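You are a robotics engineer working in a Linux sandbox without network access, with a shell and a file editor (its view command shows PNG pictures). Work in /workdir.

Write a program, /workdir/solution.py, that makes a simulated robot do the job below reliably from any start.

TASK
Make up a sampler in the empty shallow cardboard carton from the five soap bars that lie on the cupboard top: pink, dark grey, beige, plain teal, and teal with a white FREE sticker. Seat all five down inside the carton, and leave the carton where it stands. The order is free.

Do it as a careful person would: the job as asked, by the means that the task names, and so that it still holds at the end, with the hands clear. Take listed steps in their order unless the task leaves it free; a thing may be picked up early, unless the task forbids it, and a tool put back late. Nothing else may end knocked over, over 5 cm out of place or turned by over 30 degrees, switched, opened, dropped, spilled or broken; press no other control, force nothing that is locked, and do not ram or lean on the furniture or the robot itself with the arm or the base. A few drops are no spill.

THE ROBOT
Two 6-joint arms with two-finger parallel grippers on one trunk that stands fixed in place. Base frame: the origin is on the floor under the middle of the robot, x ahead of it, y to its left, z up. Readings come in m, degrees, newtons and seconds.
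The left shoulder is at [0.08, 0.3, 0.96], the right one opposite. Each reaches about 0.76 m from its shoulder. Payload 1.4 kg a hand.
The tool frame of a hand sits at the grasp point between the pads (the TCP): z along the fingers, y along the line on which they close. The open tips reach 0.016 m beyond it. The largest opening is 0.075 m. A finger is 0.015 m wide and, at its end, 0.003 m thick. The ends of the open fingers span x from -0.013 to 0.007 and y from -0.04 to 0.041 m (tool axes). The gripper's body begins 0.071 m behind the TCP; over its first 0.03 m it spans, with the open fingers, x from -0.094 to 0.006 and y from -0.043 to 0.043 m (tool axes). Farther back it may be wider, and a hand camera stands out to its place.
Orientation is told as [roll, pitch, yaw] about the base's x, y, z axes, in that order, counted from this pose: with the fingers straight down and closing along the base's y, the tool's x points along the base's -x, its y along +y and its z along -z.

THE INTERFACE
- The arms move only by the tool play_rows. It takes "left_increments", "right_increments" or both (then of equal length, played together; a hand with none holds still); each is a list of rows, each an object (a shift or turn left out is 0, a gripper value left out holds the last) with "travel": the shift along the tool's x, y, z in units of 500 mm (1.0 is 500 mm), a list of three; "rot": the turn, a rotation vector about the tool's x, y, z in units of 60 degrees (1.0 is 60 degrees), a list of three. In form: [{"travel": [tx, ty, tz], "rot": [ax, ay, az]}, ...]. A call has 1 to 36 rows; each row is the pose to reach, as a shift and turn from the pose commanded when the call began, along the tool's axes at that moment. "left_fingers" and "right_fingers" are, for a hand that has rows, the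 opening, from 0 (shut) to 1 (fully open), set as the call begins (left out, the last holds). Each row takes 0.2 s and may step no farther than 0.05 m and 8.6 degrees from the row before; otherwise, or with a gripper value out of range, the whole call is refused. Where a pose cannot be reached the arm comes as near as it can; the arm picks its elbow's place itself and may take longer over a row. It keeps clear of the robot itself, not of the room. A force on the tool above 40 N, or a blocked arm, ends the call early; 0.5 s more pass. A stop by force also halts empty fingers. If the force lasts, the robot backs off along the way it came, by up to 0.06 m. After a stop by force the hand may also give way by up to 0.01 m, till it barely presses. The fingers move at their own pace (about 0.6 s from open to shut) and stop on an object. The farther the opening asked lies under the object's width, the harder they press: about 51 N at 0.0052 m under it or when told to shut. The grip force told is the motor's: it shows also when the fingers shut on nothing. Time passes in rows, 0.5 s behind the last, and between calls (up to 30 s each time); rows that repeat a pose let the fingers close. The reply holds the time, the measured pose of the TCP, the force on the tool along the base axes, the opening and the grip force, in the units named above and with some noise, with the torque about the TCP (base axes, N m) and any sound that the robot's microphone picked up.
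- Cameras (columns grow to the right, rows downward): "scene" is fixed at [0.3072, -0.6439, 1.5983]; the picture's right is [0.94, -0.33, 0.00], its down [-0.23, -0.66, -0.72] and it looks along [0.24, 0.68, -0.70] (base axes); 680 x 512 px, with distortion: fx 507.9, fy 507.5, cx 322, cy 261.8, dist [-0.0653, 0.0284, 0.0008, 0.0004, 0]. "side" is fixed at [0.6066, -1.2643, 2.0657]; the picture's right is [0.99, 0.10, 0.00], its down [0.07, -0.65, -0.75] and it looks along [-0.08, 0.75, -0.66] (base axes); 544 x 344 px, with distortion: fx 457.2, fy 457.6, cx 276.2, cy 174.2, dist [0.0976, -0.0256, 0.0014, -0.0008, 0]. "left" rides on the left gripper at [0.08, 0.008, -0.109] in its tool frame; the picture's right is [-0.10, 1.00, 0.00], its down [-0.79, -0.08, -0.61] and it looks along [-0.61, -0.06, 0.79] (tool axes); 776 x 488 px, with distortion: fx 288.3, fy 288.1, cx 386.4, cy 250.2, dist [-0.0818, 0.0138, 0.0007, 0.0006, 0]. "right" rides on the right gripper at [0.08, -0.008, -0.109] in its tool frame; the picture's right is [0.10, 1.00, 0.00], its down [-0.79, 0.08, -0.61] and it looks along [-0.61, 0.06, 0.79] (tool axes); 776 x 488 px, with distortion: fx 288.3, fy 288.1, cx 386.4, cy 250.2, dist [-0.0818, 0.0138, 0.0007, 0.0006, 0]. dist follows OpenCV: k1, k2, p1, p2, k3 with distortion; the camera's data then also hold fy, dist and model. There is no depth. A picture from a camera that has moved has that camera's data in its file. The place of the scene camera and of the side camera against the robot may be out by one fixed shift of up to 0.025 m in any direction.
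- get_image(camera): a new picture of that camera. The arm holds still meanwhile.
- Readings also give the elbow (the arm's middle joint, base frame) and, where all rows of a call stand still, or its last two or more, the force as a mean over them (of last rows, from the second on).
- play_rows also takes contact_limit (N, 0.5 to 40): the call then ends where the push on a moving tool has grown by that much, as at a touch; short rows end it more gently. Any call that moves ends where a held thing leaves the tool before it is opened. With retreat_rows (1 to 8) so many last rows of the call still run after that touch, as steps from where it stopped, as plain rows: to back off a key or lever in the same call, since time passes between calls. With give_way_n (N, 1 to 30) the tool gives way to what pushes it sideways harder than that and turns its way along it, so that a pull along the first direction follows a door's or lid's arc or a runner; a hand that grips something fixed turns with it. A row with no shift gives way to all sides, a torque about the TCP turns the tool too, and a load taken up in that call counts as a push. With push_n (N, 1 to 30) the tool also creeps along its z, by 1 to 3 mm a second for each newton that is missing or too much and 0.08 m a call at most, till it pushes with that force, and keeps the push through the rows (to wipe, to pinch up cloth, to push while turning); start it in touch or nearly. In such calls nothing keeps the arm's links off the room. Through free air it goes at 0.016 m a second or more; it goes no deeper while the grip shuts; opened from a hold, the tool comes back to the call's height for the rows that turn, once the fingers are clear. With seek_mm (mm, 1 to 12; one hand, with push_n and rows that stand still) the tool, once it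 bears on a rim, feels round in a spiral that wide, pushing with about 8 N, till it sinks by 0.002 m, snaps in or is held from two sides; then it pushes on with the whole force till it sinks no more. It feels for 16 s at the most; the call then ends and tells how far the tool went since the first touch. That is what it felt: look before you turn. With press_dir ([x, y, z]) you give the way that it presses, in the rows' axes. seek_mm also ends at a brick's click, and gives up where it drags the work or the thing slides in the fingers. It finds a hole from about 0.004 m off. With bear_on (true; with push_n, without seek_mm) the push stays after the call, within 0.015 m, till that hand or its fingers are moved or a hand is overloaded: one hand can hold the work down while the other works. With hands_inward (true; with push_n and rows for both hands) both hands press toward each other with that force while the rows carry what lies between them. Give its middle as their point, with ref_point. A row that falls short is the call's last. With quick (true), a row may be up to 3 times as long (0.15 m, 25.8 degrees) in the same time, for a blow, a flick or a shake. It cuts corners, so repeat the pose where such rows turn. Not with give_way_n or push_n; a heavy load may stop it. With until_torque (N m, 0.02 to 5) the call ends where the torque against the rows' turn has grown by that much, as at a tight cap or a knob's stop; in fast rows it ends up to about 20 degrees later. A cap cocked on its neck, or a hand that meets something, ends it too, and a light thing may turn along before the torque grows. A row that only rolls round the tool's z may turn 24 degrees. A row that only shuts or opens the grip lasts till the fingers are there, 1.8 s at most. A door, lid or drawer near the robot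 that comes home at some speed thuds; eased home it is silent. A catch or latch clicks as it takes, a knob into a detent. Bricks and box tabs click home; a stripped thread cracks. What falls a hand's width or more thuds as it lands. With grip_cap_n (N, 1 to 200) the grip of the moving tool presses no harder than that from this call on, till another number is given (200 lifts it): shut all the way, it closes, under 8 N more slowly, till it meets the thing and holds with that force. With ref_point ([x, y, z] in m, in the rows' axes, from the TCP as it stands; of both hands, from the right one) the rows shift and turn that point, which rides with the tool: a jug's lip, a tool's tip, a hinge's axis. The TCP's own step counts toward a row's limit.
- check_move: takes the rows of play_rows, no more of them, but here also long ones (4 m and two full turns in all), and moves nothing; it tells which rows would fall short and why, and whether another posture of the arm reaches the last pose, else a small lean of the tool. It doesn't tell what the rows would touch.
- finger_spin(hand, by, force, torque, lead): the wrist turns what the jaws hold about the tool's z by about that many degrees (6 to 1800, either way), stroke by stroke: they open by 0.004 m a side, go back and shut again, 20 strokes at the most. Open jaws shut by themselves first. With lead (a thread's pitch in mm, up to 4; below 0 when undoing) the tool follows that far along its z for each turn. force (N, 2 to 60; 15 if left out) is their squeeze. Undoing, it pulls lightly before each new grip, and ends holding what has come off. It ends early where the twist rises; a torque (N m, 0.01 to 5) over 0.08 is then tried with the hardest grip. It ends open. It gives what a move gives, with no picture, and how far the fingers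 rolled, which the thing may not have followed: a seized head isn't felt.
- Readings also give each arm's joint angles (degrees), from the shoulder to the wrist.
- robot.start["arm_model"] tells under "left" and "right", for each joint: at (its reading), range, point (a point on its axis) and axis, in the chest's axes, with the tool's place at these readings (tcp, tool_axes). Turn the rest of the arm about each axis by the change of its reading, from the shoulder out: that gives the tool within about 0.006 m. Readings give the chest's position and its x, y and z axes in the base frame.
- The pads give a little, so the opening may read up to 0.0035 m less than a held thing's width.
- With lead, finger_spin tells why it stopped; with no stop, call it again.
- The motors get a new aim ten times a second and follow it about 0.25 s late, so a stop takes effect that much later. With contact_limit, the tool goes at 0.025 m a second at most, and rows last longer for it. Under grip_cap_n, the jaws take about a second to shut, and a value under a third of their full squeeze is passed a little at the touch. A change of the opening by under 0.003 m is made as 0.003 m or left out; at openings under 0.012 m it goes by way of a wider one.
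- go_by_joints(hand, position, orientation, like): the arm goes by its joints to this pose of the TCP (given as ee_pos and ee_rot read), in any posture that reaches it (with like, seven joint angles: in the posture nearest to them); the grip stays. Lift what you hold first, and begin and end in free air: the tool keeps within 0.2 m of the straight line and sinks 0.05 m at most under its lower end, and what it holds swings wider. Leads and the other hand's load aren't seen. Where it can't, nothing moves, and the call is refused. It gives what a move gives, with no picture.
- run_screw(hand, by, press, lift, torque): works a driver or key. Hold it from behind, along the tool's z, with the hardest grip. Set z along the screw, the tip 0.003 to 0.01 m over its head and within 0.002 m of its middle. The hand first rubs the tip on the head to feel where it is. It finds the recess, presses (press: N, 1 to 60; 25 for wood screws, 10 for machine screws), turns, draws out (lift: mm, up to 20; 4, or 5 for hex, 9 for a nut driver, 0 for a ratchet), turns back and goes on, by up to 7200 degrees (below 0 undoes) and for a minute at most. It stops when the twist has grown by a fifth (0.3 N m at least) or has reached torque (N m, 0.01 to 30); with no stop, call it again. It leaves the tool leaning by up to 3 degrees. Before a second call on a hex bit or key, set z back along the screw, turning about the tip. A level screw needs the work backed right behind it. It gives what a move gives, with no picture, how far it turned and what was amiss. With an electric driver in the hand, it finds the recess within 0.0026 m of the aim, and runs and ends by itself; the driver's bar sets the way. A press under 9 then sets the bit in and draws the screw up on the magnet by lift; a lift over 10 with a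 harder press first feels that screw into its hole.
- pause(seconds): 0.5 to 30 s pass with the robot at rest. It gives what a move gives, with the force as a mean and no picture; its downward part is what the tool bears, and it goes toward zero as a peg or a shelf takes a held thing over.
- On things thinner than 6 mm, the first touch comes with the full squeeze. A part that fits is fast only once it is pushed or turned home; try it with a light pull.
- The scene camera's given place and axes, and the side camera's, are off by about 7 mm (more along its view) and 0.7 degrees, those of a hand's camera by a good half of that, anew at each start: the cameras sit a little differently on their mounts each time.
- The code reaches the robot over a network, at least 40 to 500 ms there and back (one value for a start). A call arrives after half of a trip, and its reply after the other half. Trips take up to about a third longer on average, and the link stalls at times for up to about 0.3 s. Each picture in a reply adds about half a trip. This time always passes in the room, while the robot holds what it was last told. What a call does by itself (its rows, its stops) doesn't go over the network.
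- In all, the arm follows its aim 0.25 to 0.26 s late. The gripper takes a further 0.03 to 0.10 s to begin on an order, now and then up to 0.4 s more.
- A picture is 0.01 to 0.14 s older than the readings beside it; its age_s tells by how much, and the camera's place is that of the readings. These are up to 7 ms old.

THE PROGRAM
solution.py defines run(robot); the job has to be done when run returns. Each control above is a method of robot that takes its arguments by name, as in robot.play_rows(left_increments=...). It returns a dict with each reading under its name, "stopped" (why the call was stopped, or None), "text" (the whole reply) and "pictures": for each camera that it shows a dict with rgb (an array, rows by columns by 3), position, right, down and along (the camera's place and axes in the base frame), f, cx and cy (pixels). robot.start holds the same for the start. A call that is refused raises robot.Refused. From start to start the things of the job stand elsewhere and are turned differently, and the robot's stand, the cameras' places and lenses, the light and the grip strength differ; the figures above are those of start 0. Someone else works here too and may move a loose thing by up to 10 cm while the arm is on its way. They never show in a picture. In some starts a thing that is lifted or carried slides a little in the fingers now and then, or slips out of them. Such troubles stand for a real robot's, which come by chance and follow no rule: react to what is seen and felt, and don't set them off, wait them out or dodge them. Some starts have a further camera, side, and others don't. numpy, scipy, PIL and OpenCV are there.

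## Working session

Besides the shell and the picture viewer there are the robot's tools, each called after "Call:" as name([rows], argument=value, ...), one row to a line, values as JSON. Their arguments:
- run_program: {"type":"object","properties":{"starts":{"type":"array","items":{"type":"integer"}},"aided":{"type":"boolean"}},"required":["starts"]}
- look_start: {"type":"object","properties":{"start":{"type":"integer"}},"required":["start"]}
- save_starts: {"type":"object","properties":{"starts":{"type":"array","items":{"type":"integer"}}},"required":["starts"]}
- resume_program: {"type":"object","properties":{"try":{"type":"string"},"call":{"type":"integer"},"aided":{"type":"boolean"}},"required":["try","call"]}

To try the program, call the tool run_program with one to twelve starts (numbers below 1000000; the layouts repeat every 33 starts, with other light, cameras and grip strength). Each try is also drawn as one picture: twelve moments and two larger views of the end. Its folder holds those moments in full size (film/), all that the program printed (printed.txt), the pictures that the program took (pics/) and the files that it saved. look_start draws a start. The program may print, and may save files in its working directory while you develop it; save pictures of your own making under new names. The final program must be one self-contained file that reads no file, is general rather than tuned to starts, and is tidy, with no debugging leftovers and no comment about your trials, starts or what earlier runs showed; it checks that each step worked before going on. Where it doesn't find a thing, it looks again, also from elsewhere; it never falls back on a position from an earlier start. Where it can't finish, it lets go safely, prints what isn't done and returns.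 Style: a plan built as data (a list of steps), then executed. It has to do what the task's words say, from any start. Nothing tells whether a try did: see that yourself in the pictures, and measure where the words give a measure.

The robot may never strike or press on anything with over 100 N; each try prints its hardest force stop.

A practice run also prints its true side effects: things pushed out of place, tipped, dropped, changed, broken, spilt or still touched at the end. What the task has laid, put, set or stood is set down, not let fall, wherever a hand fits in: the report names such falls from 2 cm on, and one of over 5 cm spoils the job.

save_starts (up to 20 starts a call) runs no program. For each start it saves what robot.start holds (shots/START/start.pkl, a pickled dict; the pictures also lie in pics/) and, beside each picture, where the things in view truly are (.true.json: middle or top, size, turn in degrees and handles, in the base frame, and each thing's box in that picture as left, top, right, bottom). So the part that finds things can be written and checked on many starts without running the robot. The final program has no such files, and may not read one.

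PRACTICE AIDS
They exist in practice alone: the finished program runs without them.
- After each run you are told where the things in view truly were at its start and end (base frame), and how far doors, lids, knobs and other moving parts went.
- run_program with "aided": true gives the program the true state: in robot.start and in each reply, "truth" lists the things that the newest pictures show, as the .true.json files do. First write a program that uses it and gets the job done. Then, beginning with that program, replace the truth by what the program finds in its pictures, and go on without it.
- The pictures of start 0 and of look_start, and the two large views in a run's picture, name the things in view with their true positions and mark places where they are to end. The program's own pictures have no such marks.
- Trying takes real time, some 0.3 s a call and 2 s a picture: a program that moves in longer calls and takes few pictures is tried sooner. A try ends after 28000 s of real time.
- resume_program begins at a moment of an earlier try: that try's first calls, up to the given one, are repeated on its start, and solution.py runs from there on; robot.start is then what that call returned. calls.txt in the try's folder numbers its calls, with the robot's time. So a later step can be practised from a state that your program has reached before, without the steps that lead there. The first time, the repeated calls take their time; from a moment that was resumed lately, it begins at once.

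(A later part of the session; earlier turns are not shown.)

```bash
cd /workdir; cat > dev/kin.py <<'E'
import numpy as np, pickle
from scipy.spatial.transform import Rotation as Rot
R0=np.diag([-1.,1,-1])
def load(s): return pickle.load(open(f'/workdir/shots/{s}/start.pkl','rb'))
def fk_model(m,q,chest=np.array([0,0,.96])):
    R=np.eye(3); t=np.zeros(3); pts=[];axs=[]
    for i in range(7):
        a=np.array(m['axis'][i]); p=np.array(m['point'][i])
        pts.append(R@p+t+chest); axs.append(R@a)
        if np.linalg.norm(a)<.5: continue
        r=Rot.from_rotvec(a/np.linalg.norm(a)*np.radians(q[i]-m['at'][i])).as_matrix()
        t=t+R@(p-r@p); R=R@r
    return R@np.array(m['tcp'])+t+chest, R@np.array(m['tool_axes']).T, np.array(pts), np.array(axs)
if __name__=='__main__':
    np.set_printoptions(precision=4,suppress=True)
    for s in (0,1,2):
      for h in ('left','right'):
        m=load(s)['arm_model'][h]
        p,R,pts,axs=fk_model(m,[0,0,0,0,0,90,0])
        print(s,h,m['at'],p,R.ravel()); 
        if s==0: print(pts,axs)
        else: print(pts[[3,4,5,6]].ravel())
E
python3 dev/kin.py; python3 - <<'E'
import sys; sys.path.insert(0,'/workdir/dev')
from kin import *
import cv2
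a=load(3)['pictures']['scene']['rgb'][30:190,300:440]; b=load(16)['pictures']['scene']['rgb'][200:430,150:350]; c=load(7)['pictures']['scene']['rgb'][40:130,0:110]
ims=[cv2.resize(x[:,:,::-1],(int(x.shape[1]*600/x.shape[0]),600),interpolation=cv2.INTER_CUBIC) for x in (a,b,c)]
im=np.hstack(ims); im=(255*(im/255.)**0.6).astype(np.uint8)
cv2.imwrite('/workdir/view/a.png',im)
for s in range(20):
    P=load(s)['pictures']
    print(s,[(c,P[c]['rgb'].shape[:2],P[c]['f'],P[c]['model']) for c in P])
E
```

```text
0 left [-0.28, 26.74, 0.0, 93.34, 59.98, 90.18, -0.24] [0.0641 0.3    1.7094] [ 1.      0.0001  0.0001 -0.0001  1.     -0.     -0.0001  0.      1.    ]
[[ 0.06    0.3     0.9191]
 [ 0.08    0.3     0.96  ]
 [ 0.08    0.3     0.96  ]
 [ 0.08    0.3     1.224 ]
 [ 0.02    0.3     1.4691]
 [-0.0195  0.3     1.5431]
 [ 0.0201  0.3     1.5784]] [[ 0.      0.     -1.    ]
 [-0.      1.      0.    ]
 [ 0.      0.      0.    ]
 [-0.      1.     -0.    ]
 [-0.      1.     -0.    ]
 [-1.     -0.      0.0002]
 [-0.0001  0.     -1.    ]]
0 right [-0.25, 26.94, 0.0, 93.48, 59.53, 89.46, -0.25] [ 0.064  -0.3     1.7094] [ 1. -0.  0.  0.  1. -0. -0.  0.  1.]
[[ 0.06   -0.3     0.9191]
 [ 0.08   -0.3     0.96  ]
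 [ 0.08   -0.3     0.96  ]
 [ 0.08   -0.3     1.224 ]
 [ 0.02   -0.2999  1.4691]
 [-0.0194 -0.2999  1.5431]
 [ 0.0201 -0.3     1.5784]] [[ 0.      0.      1.    ]
 [ 0.      1.      0.    ]
 [ 0.      0.      0.    ]
 [ 0.      1.      0.    ]
 [ 0.      1.      0.    ]
 [ 1.     -0.     -0.0001]
 [ 0.     -0.      1.    ]]
1 left [-45.65, 26.92, 0.0, 91.61, 60.26, 90.51, -45.5] [0.064  0.2999 1.7093] [ 1.      0.     -0.0001  0.      1.     -0.0001 -0.      0.0001  1.    ]
[ 0.08    0.3     1.224   0.02    0.3     1.469  -0.0195  0.3     1.5429
  0.02    0.3     1.5783]
1 right [-0.28, 26.74, 0.0, 93.36, 59.83, 90.35, -0.34] [ 0.064  -0.3     1.7093] [ 1. -0. -0.  0.  1.  0.  0. -0.  1.]
[ 0.08   -0.3     1.224   0.0201 -0.3     1.469  -0.0195 -0.3     1.543
  0.02   -0.3     1.5783]
2 left [0.26, 7.95, 0.0, 118.34, 53.64, 89.7, -0.24] [0.064  0.3    1.7093] [ 1.     -0.0001  0.0002  0.0001  1.     -0.0001 -0.0001  0.0001  1.    ]
[ 0.08    0.3     1.224   0.02    0.3     1.4691 -0.0195  0.3     1.5431
  0.0201  0.3     1.5784]
2 right [0.02, 7.96, 0.0, 118.36, 53.51, 90.32, -0.37] [ 0.0641 -0.3     1.7094] [ 1.     -0.0002  0.0002  0.0002  1.      0.0001 -0.0001 -0.0001  1.    ]
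[ 0.08   -0.3     1.224   0.0201 -0.3     1.469  -0.0194 -0.3     1.5431
  0.0201 -0.3     1.5783]
0 [('scene', (512, 680), 507.9, 'radial'), ('right', (488, 776), 288.3, 'radial'), ('left', (488, 776), 288.3, 'radial'), ('side', (344, 544), 457.2, 'radial')]
1 [('scene', (512, 680), 495.3, 'radial'), ('right', (488, 776), 288.3, 'radial'), ('left', (488, 776), 288.3, 'radial'), ('side', (344, 544), 457.2, 'radial')]
2 [('scene', (512, 680), 500.6, 'radial'), ('right', (488, 776), 288.3, 'radial'), ('left', (488, 776), 288.3, 'radial'), ('side', (344, 544), 457.2, 'radial')]
3 [('scene', (512, 680), 505.1, 'radial'), ('right', (488, 776), 288.3, 'radial'), ('left', (488, 776), 288.3, 'radial'), ('side', (344, 544), 457.2, 'radial')]
4 [('scene', (512, 680), 487.1, 'radial'), ('right', (488, 776), 288.3, 'radial'), ('left', (488, 776), 288.3, 'radial'), ('side', (344, 544), 457.2, 'radial')]
5 [('scene', (512, 680), 510.6, 'radial'), ('right', (488, 776), 288.3, 'radial'), ('left', (488, 776), 288.3, 'radial'), ('side', (344, 544), 301.9, 'radial')]
6 [('scene', (512, 680), 670.7, 'radial'), ('right', (488, 776), 288.3, 'radial'), ('left', (488, 776), 288.3, 'radial'), ('side', (344, 544), 326.8, 'radial')]
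7 [('scene', (512, 680), 493.3, 'radial'), ('right', (488, 776), 288.3, 'radial'), ('left', (488, 776), 288.3, 'radial'), ('side', (344, 544), 457.2, 'radial')]
8 [('scene', (512, 680), 459.5, 'radial'), ('right', (488, 776), 288.3, 'radial'), ('left', (488, 776), 288.3, 'radial'), ('side', (344, 544), 457.2, 'radial')]
9 [('scene', (512, 680), 670.7, 'radial'), ('right', (488, 776), 288.3, 'radial'), ('left', (488, 776), 288.3, 'radial'), ('side', (344, 544), 457.2, 'radial')]
10 [('scene', (512, 680), 670.7, 'radial'), ('right', (488, 776), 288.3, 'radial'), ('left', (488, 776), 288.3, 'radial'), ('side', (344, 544), 457.2, 'radial')]
11 [('scene', (512, 680), 670.7, 'radial'), ('right', (488, 776), 288.3, 'radial'), ('left', (488, 776), 288.3, 'radial'), ('side', (344, 544), 345.6, 'radial')]
12 [('scene', (512, 680), 670.7, 'radial'), ('right', (488, 776), 288.3, 'radial'), ('left', (488, 776), 288.3, 'radial'), ('side', (344, 544), 331.4, 'radial')]
13 [('scene', (512, 680), 670.7, 'radial'), ('right', (488, 776), 288.3, 'radial'), ('left', (488, 776), 288.3, 'radial'), ('side', (344, 544), 306.0, 'radial')]
14 [('scene', (512, 680), 494.3, 'radial'), ('right', (488, 776), 288.3, 'radial'), ('left', (488, 776), 288.3, 'radial'), ('side', (344, 544), 342.9, 'radial')]
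15 [('scene', (512, 680), 521.5, 'radial'), ('right', (488, 776), 288.3, 'radial'), ('left', (488, 776), 288.3, 'radial'), ('side', (344, 544), 457.2, 'radial')]
16 [('scene', (512, 680), 498.8, 'radial'), ('right', (488, 776), 288.3, 'radial'), ('left', (488, 776), 288.3, 'radial'), ('side', (344, 544), 457.2, 'radial')]
17 [('scene', (512, 680), 515.5, 'radial'), ('right', (488, 776), 288.3, 'radial'), ('left', (488, 776), 288.3, 'radial'), ('side', (344, 544), 307.7, 'radial')]
18 [('scene', (512, 680), 610.2, 'radial'), ('right', (488, 776), 288.3, 'radial'), ('left', (488, 776), 288.3, 'radial'), ('side', (344, 544), 457.2, 'radial')]
19 [('scene', (512, 680), 501.4, 'radial'), ('right', (488, 776), 288.3, 'radial'), ('left', (488, 776), 288.3, 'radial'), ('side', (344, 544), 457.2, 'radial')]
```

View /workdir/view/a.png

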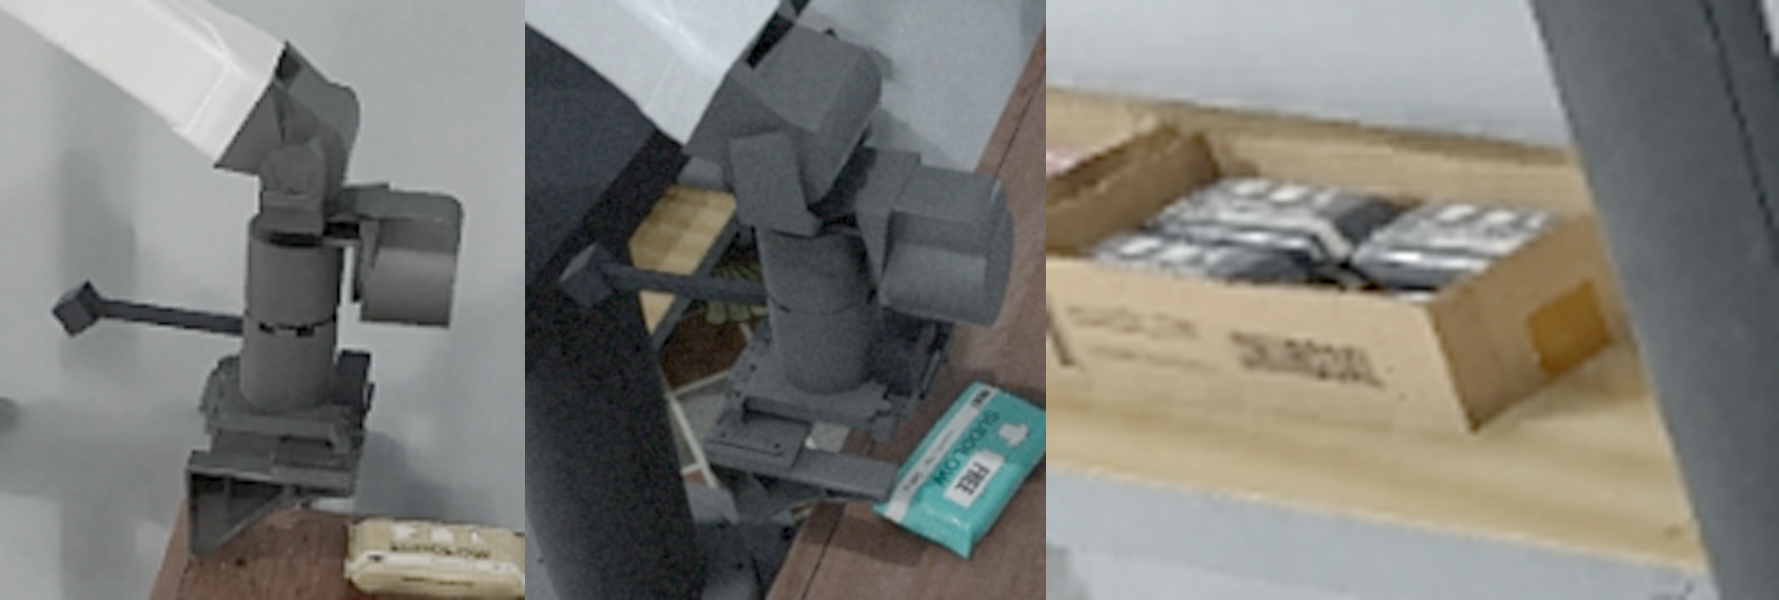

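```bash
cd /workdir; cat > dev/base.py <<'E'
import numpy as np, pickle, time
from scipy.spatial.transform import Rotation as Rot
R0=np.diag([-1.,1,-1])
def rpy2R(rpy): return Rot.from_euler('xyz',rpy,degrees=True).as_matrix()@R0
def R2rpy(R): return Rot.from_matrix(R@R0.T).as_euler('xyz',degrees=True)
def rv(v): return Rot.from_rotvec(v).as_matrix()
def Rz(a): return rv([0,0,a])
def Ry(a): return rv([0,a,0])
def Rx(a): return rv([a,0,0])
L1=0.264; L2=np.hypot(.06,.245); A2=np.arctan2(-.06,.245)
def ik(hand,p,R):
    s=1 if hand=='left' else -1
    W=np.asarray(p)-R@np.array([.044,0,.1663])-np.array([.06,.3*s,.96])
    az=np.arctan2(W[1],W[0]); M=Rz(-az)@R
    a=-np.arcsin(M[1,2]); th=np.arctan2(M[0,2],M[2,2])%(2*np.pi); b=np.arctan2(M[1,0],M[1,1])
    r=np.hypot(W[0],W[1])-.02-.074*np.sin(th); z=W[2]-.074*np.cos(th)
    d=np.hypot(r,z); c=(d*d-L1*L1-L2*L2)/(2*L1*L2)
    if abs(c)>1: return None,d
    e=np.arccos(c); q2=np.arctan2(r,z)-np.arctan2(L2*np.sin(e),L1+L2*np.cos(e)); q3=e-A2
    q=np.degrees([-s*az,q2,0,q3,th-q2-q3,np.pi/2-s*a,-s*b])
    return q,d
def ok(q): return q is not None and -88<q[1]<118 and 2<q[3]<175 and abs(q[4])<88 and 2<q[5]<178 and abs(q[6])<118
def tool(yaw,lean=0,side=0):
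    return Rz(np.radians(yaw))@Rx(np.radians(side))@Ry(np.radians(-lean))@R0
def rows_to(p0,Ra,p1,Rb,step=.04,astep=7,hold=0):
    d=Ra.T@(np.asarray(p1)-p0); w=Rot.from_matrix(Ra.T@Rb).as_rotvec()
    n=max(1,int(np.ceil(max(np.linalg.norm(d)/step,np.degrees(np.linalg.norm(w))/astep))))
    f=[(i+1)/n for i in range(n)]+[1]*hold
    return [{'travel':(d*k/.5).tolist(),'rot':(np.degrees(w)*k/60).tolist()} for k in f]
E
python3 - <<'E'
import sys; sys.path.insert(0,'/workdir/dev')
from base import *
np.set_printoptions(precision=3,suppress=True)
d=pickle.load(open('/workdir/shots/1/start.pkl','rb'))
for h in('left','right'):
    print(ik(h,d[h+'_ee_pos'],rpy2R(d[h+'_ee_rot'])),d[h+'_joint angles'])
d=pickle.load(open('/workdir/shots/0/start.pkl','rb'))
c=d['pictures']['scene']
for dist in (.3,.36,.42):
  p=c['position']+dist*c['along']
  for name,(x,y) in {'yview':(None,c['along']),'-yview':(None,-c['along']),'xview':(c['along'],None),'-xview':(-c['along'],None)}.items():
    for ang in range(0,360,45):
        z=np.cos(np.radians(ang))*c['right']+np.sin(np.radians(ang))*c['down']
        R=np.column_stack([np.cross(y,z),y,z] if x is None else [x,np.cross(z,x),z]); R=Rot.from_matrix(R).as_matrix()
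        q,_=ik('right',p+.07*z,R)
        if ok(q): print(dist,name,ang,q,p+.07*z,R2rpy(R))
E
```

```text
(array([-45.653,  26.934,   0.   ,  91.581,  60.279,  90.485, -45.453]), np.float64(0.40177055443350546)) [-45.7, 26.9, 0.0, 91.6, 60.3, 90.5, -45.5]
(array([-0.235, 26.666,  0.   , 93.478, 59.753, 90.399, -0.335]), np.float64(0.39635183668596247)) [-0.3, 26.7, 0.0, 93.4, 59.8, 90.4, -0.3]
0.3 yview 0 [-18.532  -0.027   0.     52.464  37.564  90.956 -44.145] [ 0.445 -0.464  1.389] [-90.    -45.855  70.512]
0.3 yview 315 [-31.349 -12.075   0.     93.358 -31.941  51.148 -25.61 ] [ 0.437 -0.425  1.425] [-126.075  -30.491  125.656]
0.3 xview 0 [-32.481   1.163   0.     51.59   37.247  77.007  45.855] [ 0.445 -0.464  1.389] [  90.     -44.145 -109.488]
0.3 xview 315 [-40.146  -1.415   0.     83.328 -38.036  44.742  72.528] [ 0.437 -0.425  1.425] [ 135.     -44.145 -109.487]
0.36 yview 0 [ -8.845  -7.656   0.     72.782  24.874 100.642 -44.145] [ 0.459 -0.424  1.348] [-90.    -45.855  70.512]
0.36 yview 315 [-21.596 -16.468   0.    105.542 -35.463  58.791 -33.025] [ 0.452 -0.384  1.383] [-126.075  -30.491  125.656]
0.36 xview 0 [-22.894  -8.58    0.     73.801  24.779  86.594  45.855] [ 0.459 -0.424  1.348] [  90.     -44.145 -109.488]
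0.36 xview 315 [-32.064  -7.51    0.     97.739 -41.268  50.607  64.992] [ 0.452 -0.384  1.383] [ 135.     -44.145 -109.487]
0.36 -xview 45 [  -0.614   16.88     0.      32.376   85.613  134.008 -109.259] [ 0.429 -0.449  1.312] [-44.998  44.145  70.512]
0.42 yview 0 [  0.267 -10.854   0.     86.705  14.148 109.755 -44.145] [ 0.474 -0.383  1.306] [-90.    -45.855  70.512]
0.42 yview 315 [-11.719 -18.007   0.    115.545 -41.018  66.897 -39.377] [ 0.466 -0.344  1.341] [-126.075  -30.491  125.656]
0.42 xview 0 [-13.114 -13.77    0.     89.123  14.647  96.374  45.855] [ 0.474 -0.383  1.306] [  90.     -44.145 -109.488]
0.42 xview 315 [-23.442 -10.878   0.    109.252 -45.451  57.311  58.276] [ 0.466 -0.344  1.341] [ 135.     -44.145 -109.487]
0.42 -xview 45 [   6.885   11.462    0.      52.175   77.105  139.055 -101.182] [ 0.443 -0.409  1.27 ] [-44.998  44.145  70.512]
```

```bash
cd /workdir; cat > dev/probe1.py <<'E'
def show(tag,r):
    print('#',tag,list(r.get('pictures',{})),[k for k in r if k not in('text','pictures')] if tag.endswith('!') else '')
    print(r['text'])
def brief(tag,r,h):
    print(tag,'t',r['t'],r[h+'_ee_pos'],r[h+'_ee_rot'],'F',r[h+'_force'],'w',r[h+'_width'],r['stopped'],list(r.get('pictures',{})))
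def run(robot):
    up=[{'travel':[0,0,-.08*(i+1)]} for i in range(4)]
    r=robot.play_rows(left_increments=up,right_increments=up); show('up!',r)
    r=robot.pause(seconds=1); brief('pause',r,'right')
    c=robot.check_move(right_increments=[{'travel':[-1.0,0,0]}]); print(c)
    r=robot.go_by_joints(hand='right',position=[0.459,-0.424,1.348],orientation=[-90,-45.855,70.512]); show('gbj!',r)
    r=robot.get_image(camera='scene'); show('img!',r)
    r=robot.play_rows(right_increments=[{'travel':[0,0,0]}]*4,right_fingers=0); brief('shut',r,'right')
    r=robot.get_image(camera='scene'); r=robot.get_image(camera='right')
    r=robot.go_by_joints(hand='right',position=[0.459,-0.424,1.348],orientation=[90,-44.145,-109.488]); brief('gbj',r,'right')
    r=robot.get_image(camera='scene')
    r=robot.play_rows(right_increments=[{'travel':[0,0,0]}]*4,right_fingers=1); brief('open',r,'right')
    r=robot.get_image(camera='scene')
    r=robot.go_by_joints(hand='right',position=[0.35,-0.45,1.05],orientation=[0,0,-30]); brief('gbj',r,'right')
    for p,R in [([.45,.25,1.05],tool(0)),([.45,.2,1.1],tool(-20,-10)),([.5,.15,1.05],tool(-20,20)),([.476,.223,.95],tool(-86,0)),([.476,.223,.92],tool(-86,0)),([.586,.347,.93],tool(12,25))]:
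        r=robot.go_by_joints(hand='left',position=p,orientation=R2rpy(R).tolist()); brief('gbj %s %s'%(p,R2rpy(R).round(1)),r,'left')
        r=robot.get_image(camera='left'); brief('img',r,'left')
    print(r['truth'])
E
cat dev/base.py dev/probe1.py > solution.py
```

```text
(no output)
```

Call:
run_program(starts=[0], aided=true)

```text
start 0: the program crashed; ended at 11 s after 13 calls; force stops 0; side effects: none; picture: runs/002_start0/film.png
truly, at the start (base frame, m): soap bar middle [0.476, 0.223, 0.87], turned 94.0 degrees; soap carton middle [0.67, 0.019, 0.891], turned 8.0 degrees; soap bar middle [0.494, -0.327, 0.87], turned -94.0 degrees; soap bar middle [0.586, 0.347, 0.87], turned 12.0 degrees; soap bar middle [0.726, 0.278, 0.87], turned -88.0 degrees; stickered soap bar middle [0.606, -0.298, 0.87], turned 69.0 degrees; right cupboard door middle [0.431, -0.424, 0.67], turned to 0.0 degrees (shut 0.0, open 108.0); left cupboard door middle [0.431, 0.124, 0.67], turned to 0.0 degrees (shut 0.0, open 108.0); kitchen scale tare button middle [0.514, -0.565, 0.879], slid to -0.0 (shut 0.0, open 0.002); kitchen scale middle [0.6, -0.51, 0.869], turned -90.0 degrees; rubber stamp middle [0.802, -0.35, 0.899], turned -90.0 degrees
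truly, at the end (base frame, m): soap bar middle [0.476, 0.223, 0.87], turned 94.0 degrees; soap carton middle [0.67, 0.019, 0.891], turned 8.0 degrees; soap bar middle [0.494, -0.327, 0.87], turned -94.0 degrees; soap bar middle [0.586, 0.347, 0.87], turned 12.0 degrees; soap bar middle [0.726, 0.278, 0.87], turned -88.0 degrees; stickered soap bar middle [0.606, -0.298, 0.87], turned 69.0 degrees; left cupboard door middle [0.431, 0.124, 0.67], turned to 0.0 degrees (shut 0.0, open 108.0)
truly, parts that move: right cupboard door turns from 0 (shut) to 108 (open) degrees: 0 at the start, 0 to 0 on the way, 0 at the end; left cupboard door turns from 0 (shut) to 108 (open) degrees: 0 at the start, 0 to 0 on the way, 0 at the end; kitchen scale tare button slides from 0 (shut) to 2 (open) mm: -0 at the start, -0 to -0 on the way, -0 at the end
es': 'turns', 'axis': [0.0, 0.0, 1.0], 'pivot': [0.422, -0.699, 0.67], 'now': 0.0, 'shut_open': [0.0, 108.0]}, {'name': 'left cupboard door', 'centre': [0.431, 0.124, 0.67], 'handles': [[0.384, -0.103, 0.73]], 'moves': 'turns', 'axis': [0.0, 0.0, -1.0], 'pivot': [0.422, 0.398, 0.67], 'now': 0.0, 'shut_open': [0.0, 108.0]}, {'name': 'rubber stamp', 'centre': [0.802, -0.35, 0.899], 'size': [0.062, 0.032, 0.078], 'yaw': -90.0, 'tilt': 0, 'foot_top_z': [0.86, 0.938], 'handles': [[0.802, -0.35, 0.921]]}], 'pictures': {}}
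# gbj! [] ['stopped', 't', 'left_ee_pos', 'left_ee_rot', 'left_force', 'left_moment', 'left_width', 'left_gripper_force', 'left_joint angles', 'left_elbow', 'right_ee_pos', 'right_ee_rot', 'right_force', 'right_moment', 'right_width', 'right_gripper_force', 'right_joint angles', 'right_elbow', 'chest position', 'chest axes', 'truth']
t: 4.5
left_ee_pos: [0.3948, 0.3023, 1.008]
left_ee_rot: [0.2, 0.3, 0.0]
left_force: [-0.7, 0.5, -1.0]
left_moment: [0.01, -0.02, -0.02]
left_width: 0.0751
left_gripper_force: 0.1
left_joint angles: [-0.3, 25.3, 0.0, 67.3, 87.8, 90.2, -0.3]
left_elbow: [0.1932, 0.3012, 1.1989]
right_ee_pos: [0.4473, -0.4211, 1.3716]
right_ee_rot: [-95.5, -46.5, 74.8]
right_force: [-1.6, 1.5, 1.3]
right_moment: [-0.12, -0.12, 0.1]
right_width: 0.0751
right_gripper_force: 0.1
right_joint angles: [-8.9, -9.1, 0.0, 71.4, 23.9, 100.3, -44.1]
right_elbow: [0.039, -0.2969, 1.2211]
chest position: [0.0, 0.0002, 0.96]
chest axes: [[1.0, -0.0001, 0.0], [0.0001, 1.0, 0.0], [0.0, 0.0, 1.0]]
# img! ['scene'] ['stopped', 'taken', 'truth']
taken
shut t 6.7 [0.4583, -0.4232, 1.3542] [-91.3, -46.0, 71.6] F [1.5, 0.2, 2.2] w 0.0 None []
gbj t 8.5 [0.4619, -0.4246, 1.3469] [89.6, -44.4, -109.5] F [3.7, -0.6, 4.5] w 0.0 None []
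open t 10.6 [0.4613, -0.4244, 1.3453] [89.5, -44.2, -109.1] F [1.4, -0.4, 2.1] w 0.0748 None []
Traceback (most recent call last):
  File "solution.py", line 48, in run
    r=robot.go_by_joints(hand='right',position=[0.35,-0.45,1.05],orientation=[0,0,-30]); brief('gbj',r,'right')
Refused: it found no way there; nothing moved
```

```bash
cd /workdir; ls runs/002_start0 runs/002_start0/*/; cat runs/002_start0/calls.txt; cut -c1-600 runs/002_start0/printed.txt | head -30; python3 - <<'E'
import cv2,glob,numpy as np
fs=sorted(glob.glob('/workdir/runs/002_start0/pics/*scene.png'))[-4:]
print(fs)
ims=[cv2.imread(f) for f in fs]
im=np.vstack([np.hstack(ims[:2]),np.hstack(ims[2:])]); im=(255*(im/255.)**0.6).astype(np.uint8)
cv2.imwrite('/workdir/view/a.png',im)
E
```

```text
runs/002_start0:
calls.txt
film
film.png
pics
printed.txt
solution.py

runs/002_start0/film/:
00_0s.png
01_0s.png
02_5s.png
03_5s.png
04_7s.png
05_7s.png
06_9s.png
07_9s.png
08_11s.png
09_11s.png
10_11s.png
11_11s.png

runs/002_start0/pics/:
000_left.json
000_left.png
000_right.json
000_right.png
000_scene.json
000_scene.png
000_side.json
000_side.png
005_scene.json
005_scene.png
007_scene.json
007_scene.png
008_right.json
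008_right.png
010_scene.json
010_scene.png
012_scene.json
012_scene.png
1 1.4 s play_rows
2 3.1 s pause
3 3.2 s check_move
4 4.5 s go_by_joints
5 4.6 s get_image
6 6.7 s play_rows
7 6.9 s get_image
8 7.1 s get_image
9 8.5 s go_by_joints
10 8.7 s get_image
11 10.6 s play_rows
12 10.7 s get_image
# up! [] ['stopped', 't', 'left_ee_pos', 'left_ee_rot', 'left_force', 'left_moment', 'left_width', 'left_gripper_force', 'left_joint angles', 'left_elbow', 'left hand out of reach, approached as far as the arm can', 'right_ee_pos', 'right_ee_rot', 'right_force', 'right_moment', 'right_width', 'right_gripper_force', 'right_joint angles', 'right_elbow', 'right hand out of reach, approached as far as the arm can', "left joints allow a turn about the tool's z of", "right joints allow a turn about the tool's z of", 'chest position', 'chest axes', 'truth']
t: 1.4
left_ee_pos: [0.3946, 0.3025, 1.0078]
left_ee_rot: [0.2, 0.4, 0.0]
left_force: [-4.4, 0.1, -4.2]
left_moment: [0.03, -0.03, -0.01]
left_width: 0.0751
left_gripper_force: 0.0
left_joint angles: [-0.3, 25.3, 0.0, 67.3, 87.8, 90.2, -0.3]
left_elbow: [0.1932, 0.3012, 1.1989]
left hand out of reach, approached as far as the arm can: row 4 (row 4: joint 4 at its end (1 is at the shoulder); short by 0.035 m and 0.0 degrees)
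right_ee_pos: [0.4126, -0.3008, 1.0095]
right_ee_rot: [0.5, -4.6, -0.1]
right_force: [-1.6, 0.6, -1.8]
right_moment: [0.0, -0.47, 0.02]
right_width: 0.0751
right_gripper_force: 0.1
right_joint angles: [-0.3, 24.8, 0.0, 66.9, 83.7, 89.5, -0.3]
right_elbow: [0.191, -0.3009, 1.2001]
right hand out of reach, approached as far as the arm can: row 4 (row 4: joint 4 at its end (1 is at the shoulder); short by 0.032 m and 0.0 degrees)
left joints allow a turn about the tool's z of: [120.0, -120.0]
right joints allow a turn about the tool's z of: [120.0, -120.0]
chest position: [0.0001, 0.0002, 0.96]
chest axes: [[1.0, 0.0, 0.0], [0.0, 1.0, 0.0], [0.0, 0.0, 1.0]]
pause t 3.1 [0.4126, -0.3008, 1.0094] [0.5, -4.6, -0.1] F [-2.3, 0.5, -3.2] w 0.0751 None []
{'stopped': None, 'text': 'right hand would fall short: row 1 (row 1: joint 4 at its end (1 is at the shoulder); short by 0.496 m and 0.0 degrees; no clear posture reaches the last pose from here)', 'right hand would fall short': 'row 1 (row 1: joint 4 at its end (1 is at the shoulder); short by 0.496 m and 0.0 degrees; no clear posture reaches the last pose from here)', 'truth': [{'name': 'soap bar', 'centre': [0.476, 0.223, 0.87], 'size': [0.115, 0.061, 0.021], 'yaw': 94.0, 'tilt': 0, 'foot_top_z': [0.86, 0.881]}, {'name': 'soap carton', 'centre': [0.67, 0.019, 0.891], 'size': [0.262, 0.158,
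# gbj! [] ['stopped', 't', 'left_ee_pos', 'left_ee_rot', 'left_force', 'left_moment', 'left_width', 'left_gripper_force', 'left_joint angles', 'left_elbow', 'right_ee_pos', 'right_ee_rot', 'right_force', 'right_moment', 'right_width', 'right_gripper_force', 'right_joint angles', 'right_elbow', 'chest position', 'chest axes', 'truth']
t: 4.5
left_ee_pos: [0.3948, 0.3023, 1.008]
left_ee_rot: [0.2, 0.3, 0.0]
['/workdir/runs/002_start0/pics/005_scene.png', '/workdir/runs/002_start0/pics/007_scene.png', '/workdir/runs/002_start0/pics/010_scene.png', '/workdir/runs/002_start0/pics/012_scene.png']
```

View /workdir/view/a.png

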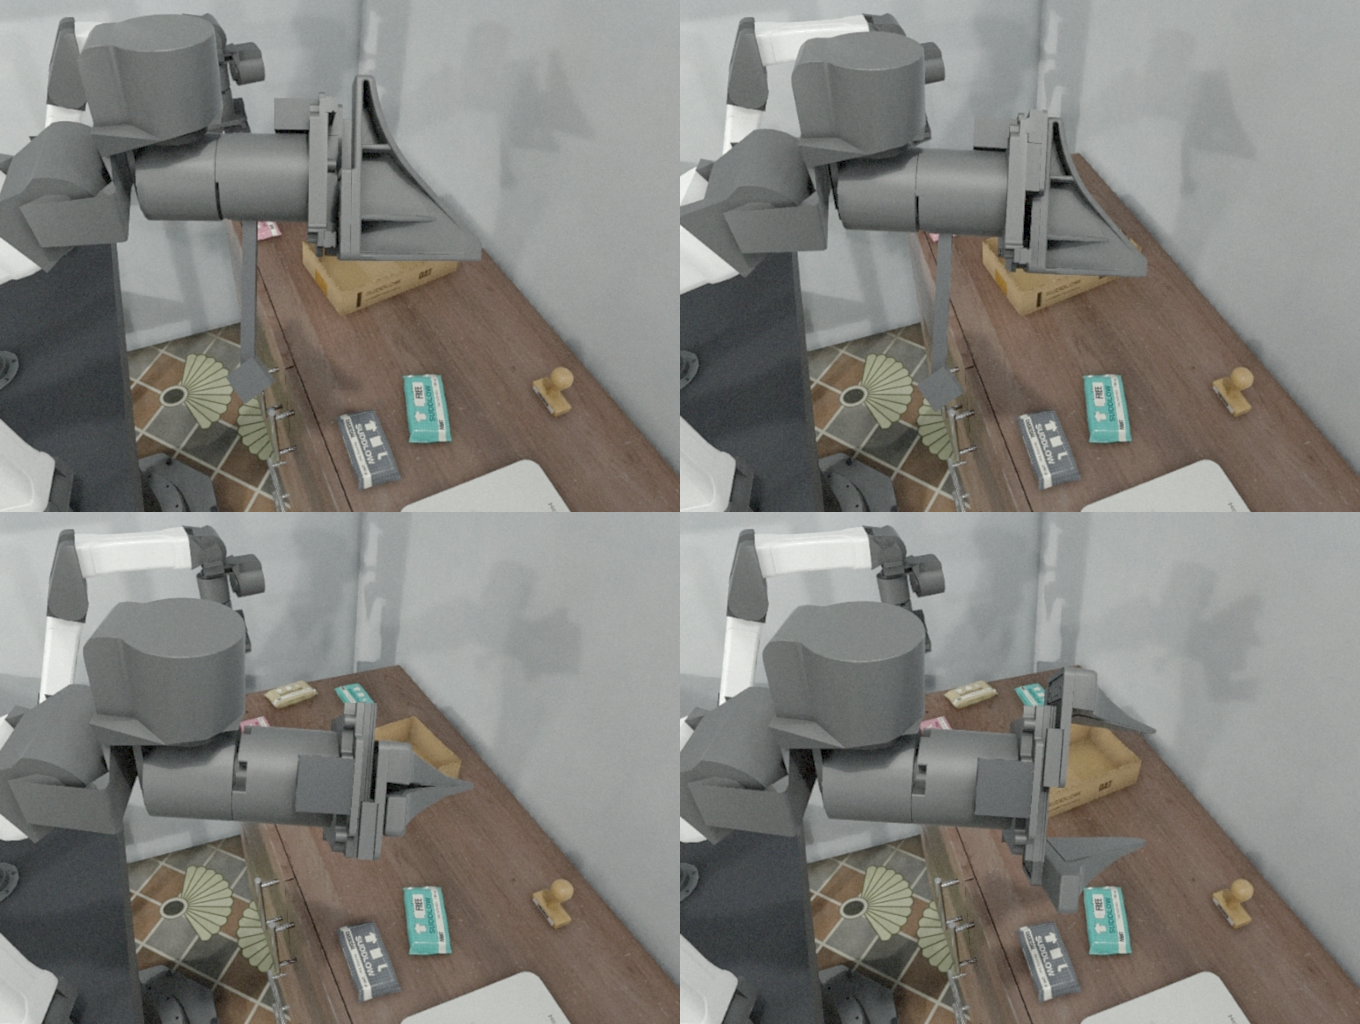

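```bash
cd /workdir; cat >> dev/base.py <<'E'
def fk(hand,q):
    s=1 if hand=='left' else -1
    q=np.radians(q); A=Rz(-s*q[0]); p=np.array([.06,.3*s,.96])+A@[.02,0,0]
    A=A@Ry(q[1]); p=p+A@[0,0,L1]; A=A@Ry(q[3]); p=p+A@[-.06,0,.245]
    A=A@Ry(q[4]); p=p+A@[0,0,.074]; A=A@Rx(-s*(q[5]-np.pi/2))@Rz(-s*q[6])
    return p+A@[.044,0,.1663],A
class Bot:
    def __init__(s,robot): s.robot=robot; s.r=robot.start; s.log=[]
    def pose(s,h): return np.array(s.r[h+'_ee_pos']),rpy2R(s.r[h+'_ee_rot'])
    def q(s,h): return np.array(s.r[h+'_joint angles'])
    def play(s,h,poses,hold=0,fingers=None,**kw):
        p0,Ra=s.pose(h)
        rows=[{'travel':(Ra.T@(p-p0)/.5).tolist(),'rot':(np.degrees(Rot.from_matrix(Ra.T@R).as_rotvec())/60).tolist()} for p,R in poses]
        rows+=[rows[-1]]*hold
        a={h+'_increments':rows}
        if fingers is not None: a[h+'_fingers']=fingers
        s.r=s.robot.play_rows(**a,**kw)
        for k in s.r:
            if 'reach' in k: print('   !',k,s.r[k])
        if s.r['stopped']: print('   ! stopped',s.r['stopped'])
        return s.r
    def line(s,h,p,R,step=.04,astep=7,**kw):
        p0,Ra=s.pose(h); p=np.asarray(p,float); w=Rot.from_matrix(Ra.T@R).as_rotvec()
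        n=max(1,int(np.ceil(max(np.linalg.norm(p-p0)/step,np.degrees(np.linalg.norm(w))/astep))))
        return s.play(h,[(p0+(p-p0)*(i+1)/n,Ra@rv(w*(i+1)/n)) for i in range(n)],**kw)
    def joints(s,h,p,R,**kw):
        q0=ik(h,*s.pose(h))[0]; q0=s.q(h) if q0 is None else q0; q1=ik(h,p,R)[0]
        for n in range(1,35):
            P=[fk(h,q0+(q1-q0)*i/n) for i in range(n+1)]
            if all(np.linalg.norm(a[0]-b[0])<.042 and Rot.from_matrix(a[1].T@b[1]).magnitude()<.13 for a,b in zip(P,P[1:])): break
        return s.play(h,P[1:],**kw)
    def err(s,h,p,R):
        p0,Ra=s.pose(h); return ((p0-p)*1000).round(1),np.degrees(Rot.from_matrix(Ra@R.T).as_rotvec()).round(1)
    def shot(s,c,tag=''):
        r=s.robot.get_image(camera=c)
        pic=dict(r['pictures'][c]); s.log.append(dict(cam=c,tag=tag,pic=pic,truth=r.get('truth'),read={k:v for k,v in s.r.items() if k not in('pictures','truth','text')}))
        return pic,r.get('truth')
    def save(s): pickle.dump(s.log,open('log.pkl','wb'))
E
cat > dev/probe2.py <<'E'
def run(robot):
    b=Bot(robot); rng=np.random.default_rng(5)
    tr=robot.start['truth']; cart=[t for t in tr if t['name']=='soap carton'][0]['centre']
    for h in('left','right'):
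        p,R=b.pose(h); b.line(h,p+[0,0,.09],R)
    for h,s in(('left',1),('right',-1)):
        b.joints(h,[.30,.45*s,1.12],tool(25*s,35))
    b.shot('scene')
    if 'side' in robot.start['pictures']: b.shot('side')
    for h,s in(('left',1),('right',-1)):
        n=0
        while n<14:
            p=np.array([rng.uniform(.4,.7),s*rng.uniform(-.05,.3),rng.uniform(.99,1.08)])
            R=tool(rng.uniform(-110,60)*s,rng.uniform(-15,45),rng.uniform(-20,20))
            q,d=ik(h,p,R)
            if not ok(q) or d>.505 or abs(q[4])>80 or abs(q[6])>108: continue
            c=p+R@[.08,0,-.109]
            v=R.T@(np.array(cart)-c); v/=np.linalg.norm(v)
            if c[2]<1.02 or v@[-.35,0,.93]<.85: continue
            n+=1
            b.joints(h,p,R,hold=1); e=[b.err(h,p,R)]
            for k in range(2):
                b.line(h,p,R,hold=1); e.append(b.err(h,p,R))
            print(h,q.round(0),round(d,3),*e,b.r[h+'_force'],b.r['t'])
            b.shot(h)
        b.joints(h,[.30,.45*s,1.12],tool(25*s,35))
    b.save()
E
cat dev/base.py dev/probe2.py > solution.py
```

```text
(no output)
```

Call:
run_program(starts=[0], aided=true)

```text
start 0: the program ran to its end; ended at 146 s after 120 calls; force stops 0; side effects: none; picture: runs/003_start0/film.png
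truly, at the start (base frame, m): soap bar middle [0.476, 0.223, 0.87], turned 94.0 degrees; soap carton middle [0.67, 0.019, 0.891], turned 8.0 degrees; soap bar middle [0.494, -0.327, 0.87], turned -94.0 degrees; soap bar middle [0.586, 0.347, 0.87], turned 12.0 degrees; soap bar middle [0.726, 0.278, 0.87], turned -88.0 degrees; stickered soap bar middle [0.606, -0.298, 0.87], turned 69.0 degrees; right cupboard door middle [0.431, -0.424, 0.67], turned to 0.0 degrees (shut 0.0, open 108.0); left cupboard door middle [0.431, 0.124, 0.67], turned to 0.0 degrees (shut 0.0, open 108.0); kitchen scale tare button middle [0.514, -0.565, 0.879], slid to -0.0 (shut 0.0, open 0.002); kitchen scale middle [0.6, -0.51, 0.869], turned -90.0 degrees; rubber stamp middle [0.802, -0.35, 0.899], turned -90.0 degrees
truly, at the end (base frame, m): soap bar middle [0.476, 0.223, 0.87], turned 94.0 degrees; soap carton middle [0.67, 0.019, 0.891], turned 8.0 degrees; soap bar middle [0.494, -0.327, 0.87], turned -94.0 degrees; soap bar middle [0.586, 0.347, 0.87], turned 12.0 degrees; soap bar middle [0.726, 0.278, 0.87], turned -88.0 degrees; stickered soap bar middle [0.606, -0.298, 0.87], turned 69.0 degrees; kitchen scale tare button middle [0.514, -0.565, 0.879], slid to -0.0 (shut 0.0, open 0.002); kitchen scale middle [0.6, -0.51, 0.869], turned -90.0 degrees
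truly, parts that move: right cupboard door turns from 0 (shut) to 108 (open) degrees: 0 at the start, 0 to 0 on the way, 0 at the end; left cupboard door turns from 0 (shut) to 108 (open) degrees: 0 at the start, 0 to 0 on the way, 0 at the end; kitchen scale tare button slides from 0 (shut) to 2 (open) mm: -0 at the start, -0 to -0 on the way, -0 at the end
array([-0.4,  0.8,  0.2])) (array([ 0.1, -0.4, -0.5]), array([ 0.1, -0. , -0.2])) (array([-0. ,  0.6, -0.7]), array([ 0. ,  0. , -0.1])) [3.4, 0.7, 1.2] 99.5
right [ 14.  41.   0.  46.  54.  82. -25.] 0.496 (array([-0.5, -1.9, 10.7]), array([ 0.1, -1.2, -0.5])) (array([-0.1, -0.3,  1.6]), array([-0.1, -0.3,  0.2])) (array([-0.5,  1.5, -2.7]), array([-0.3,  0.2,  0.3])) [-6.9, -1.7, -3.1] 104.3
right [ 23.  21.   0.  74.  61.  67. -61.] 0.447 (array([ 3.8, -0.4, -5.1]), array([-0. ,  0.9, -0.3])) (array([-2.5,  0.5, -0.4]), array([-0. ,  0.4,  0.4])) (array([-1.5,  0.2, -0.3]), array([0. , 0.1, 0.4])) [1.8, 1.3, 0.3] 108.9
right [ 42.  12.   0.  76.  54. 107.  18.] 0.442 (array([-0.1,  0.4, -0.2]), array([-0.1, -0.2,  0.1])) (array([-0.7, -0.3, -0.2]), array([-0.1,  0.2, -0.2])) (array([1. , 0.6, 1. ]), array([ 0.3, -0.4, -0.3])) [0.8, 0.1, -0.5] 114.2
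right [  4.  18.   0.  79.  51.  73. -33.] 0.434 (array([1. , 0.1, 4.1]), array([ 0. , -0.7, -0.1])) (array([0.8, 0.2, 2.6]), array([ 0.1, -0.5,  0.2])) (array([-0.2,  0.5,  1. ]), array([ 0.1, -0.1,  0.1])) [1.9, 0.9, 1.7] 118.6
right [ 43.  15.   0.  86.  39. 100.  41.] 0.418 (array([-0.1,  0.5, -7.7]), array([-0.6,  1.5,  0.1])) (array([-0.1, -0.6, -0.9]), array([-0.1,  0.4, -0.1])) (array([ 0.4, -0.5,  0.8]), array([ 0.2, -0.2, -0.1])) [4.0, 3.1, 1.7] 123.1
right [ 21.  23.   0.  71.  50.  87. -10.] 0.454 (array([-1.1, -1.2,  7.2]), array([ 0.5, -1.2, -0. ])) (array([-0.3,  0.5,  2.9]), array([ 0.1, -0.5, -0.1])) (array([ 0.2,  0. , -2.6]), array([-0. ,  0.3, -0. ])) [-3.5, -1.5, -1.6] 127.3
right [ 25.  32.   0.  56.  61.  89. -16.] 0.482 (array([-0.3,  0.2,  0.4]), array([ 0.4, -0.1,  0.2])) (array([-0.2,  0.2, -0.1]), array([0.1, 0.5, 0.1])) (array([ 1.4, -0.1, -2.6]), array([-0.1,  0.3, -0.1])) [3.7, 1.0, 1.8] 130.8
right [40. 32.  0. 56. 64. 93. -3.] 0.482 (array([ 1.4,  2.2, -7.3]), array([-0.8,  0.1,  0.3])) (array([-0.6, -0.6, -0.4]), array([-0.3,  0.1,  0. ])) (array([-1. , -1. , -0.3]), array([-0.4,  0.2,  0. ])) [-1.6, -0.4, -2.9] 134.9
right [ 50.  20.   0.  82.  47. 119.  11.] 0.428 (array([-0. ,  0.6,  1.9]), array([ 0.7,  0.1, -0.1])) (array([-0. ,  0.2,  1.5]), array([ 0.4, -0.1, -0.1])) (array([-0.7, -1. ,  1. ]), array([ 0.1,  0. , -0.2])) [-1.2, -2.2, -1.7] 138.9
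right [-5. 23.  0. 77. 47. 68. -5.] 0.439 (array([ 0.2, -0.2,  6.8]), array([-0.6, -0.9, -0.1])) (array([1. , 0.3, 2.2]), array([-0.1, -0.3, -0. ])) (array([-0.1,  0.1, -0.3]), array([-0.1,  0.1,  0.3])) [-3.7, 0.6, 0.5] 143.6
```

```bash
cd /workdir; ls runs/*
```

```text
runs/002_start0:
calls.txt
film
film.png
pics
printed.txt
solution.py

runs/003_start0:
calls.txt
film
film.png
log.pkl
pics
printed.txt
solution.py
```

```bash
cd /workdir; python3 - <<'E'
import cv2,pickle,numpy as np
L=pickle.load(open('runs/003_start0/log.pkl','rb'))
print([ (t['name'],t.get('box')) for t in L[3]['truth']])
ims=[L[i]['pic']['rgb'][:,:,::-1] for i in (2,4,7,17,20,24)]
im=np.vstack([np.hstack(ims[:2]),np.hstack(ims[2:4]),np.hstack(ims[4:])])
cv2.imwrite('/workdir/view/a.png',im)
E
ls runs/003_start0/pics | head -12
```

```text
[('soap bar', None), ('soap carton', None), ('soap bar', None), ('soap bar', None), ('soap bar', None), ('stickered soap bar', None), ('kitchen scale tare button', None), ('left cupboard door', None), ('kitchen scale', None)]
000_left.json
000_left.png
000_right.json
000_right.png
000_scene.json
000_scene.png
000_side.json
000_side.png
006_scene.json
006_scene.png
007_side.json
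007_side.png
```

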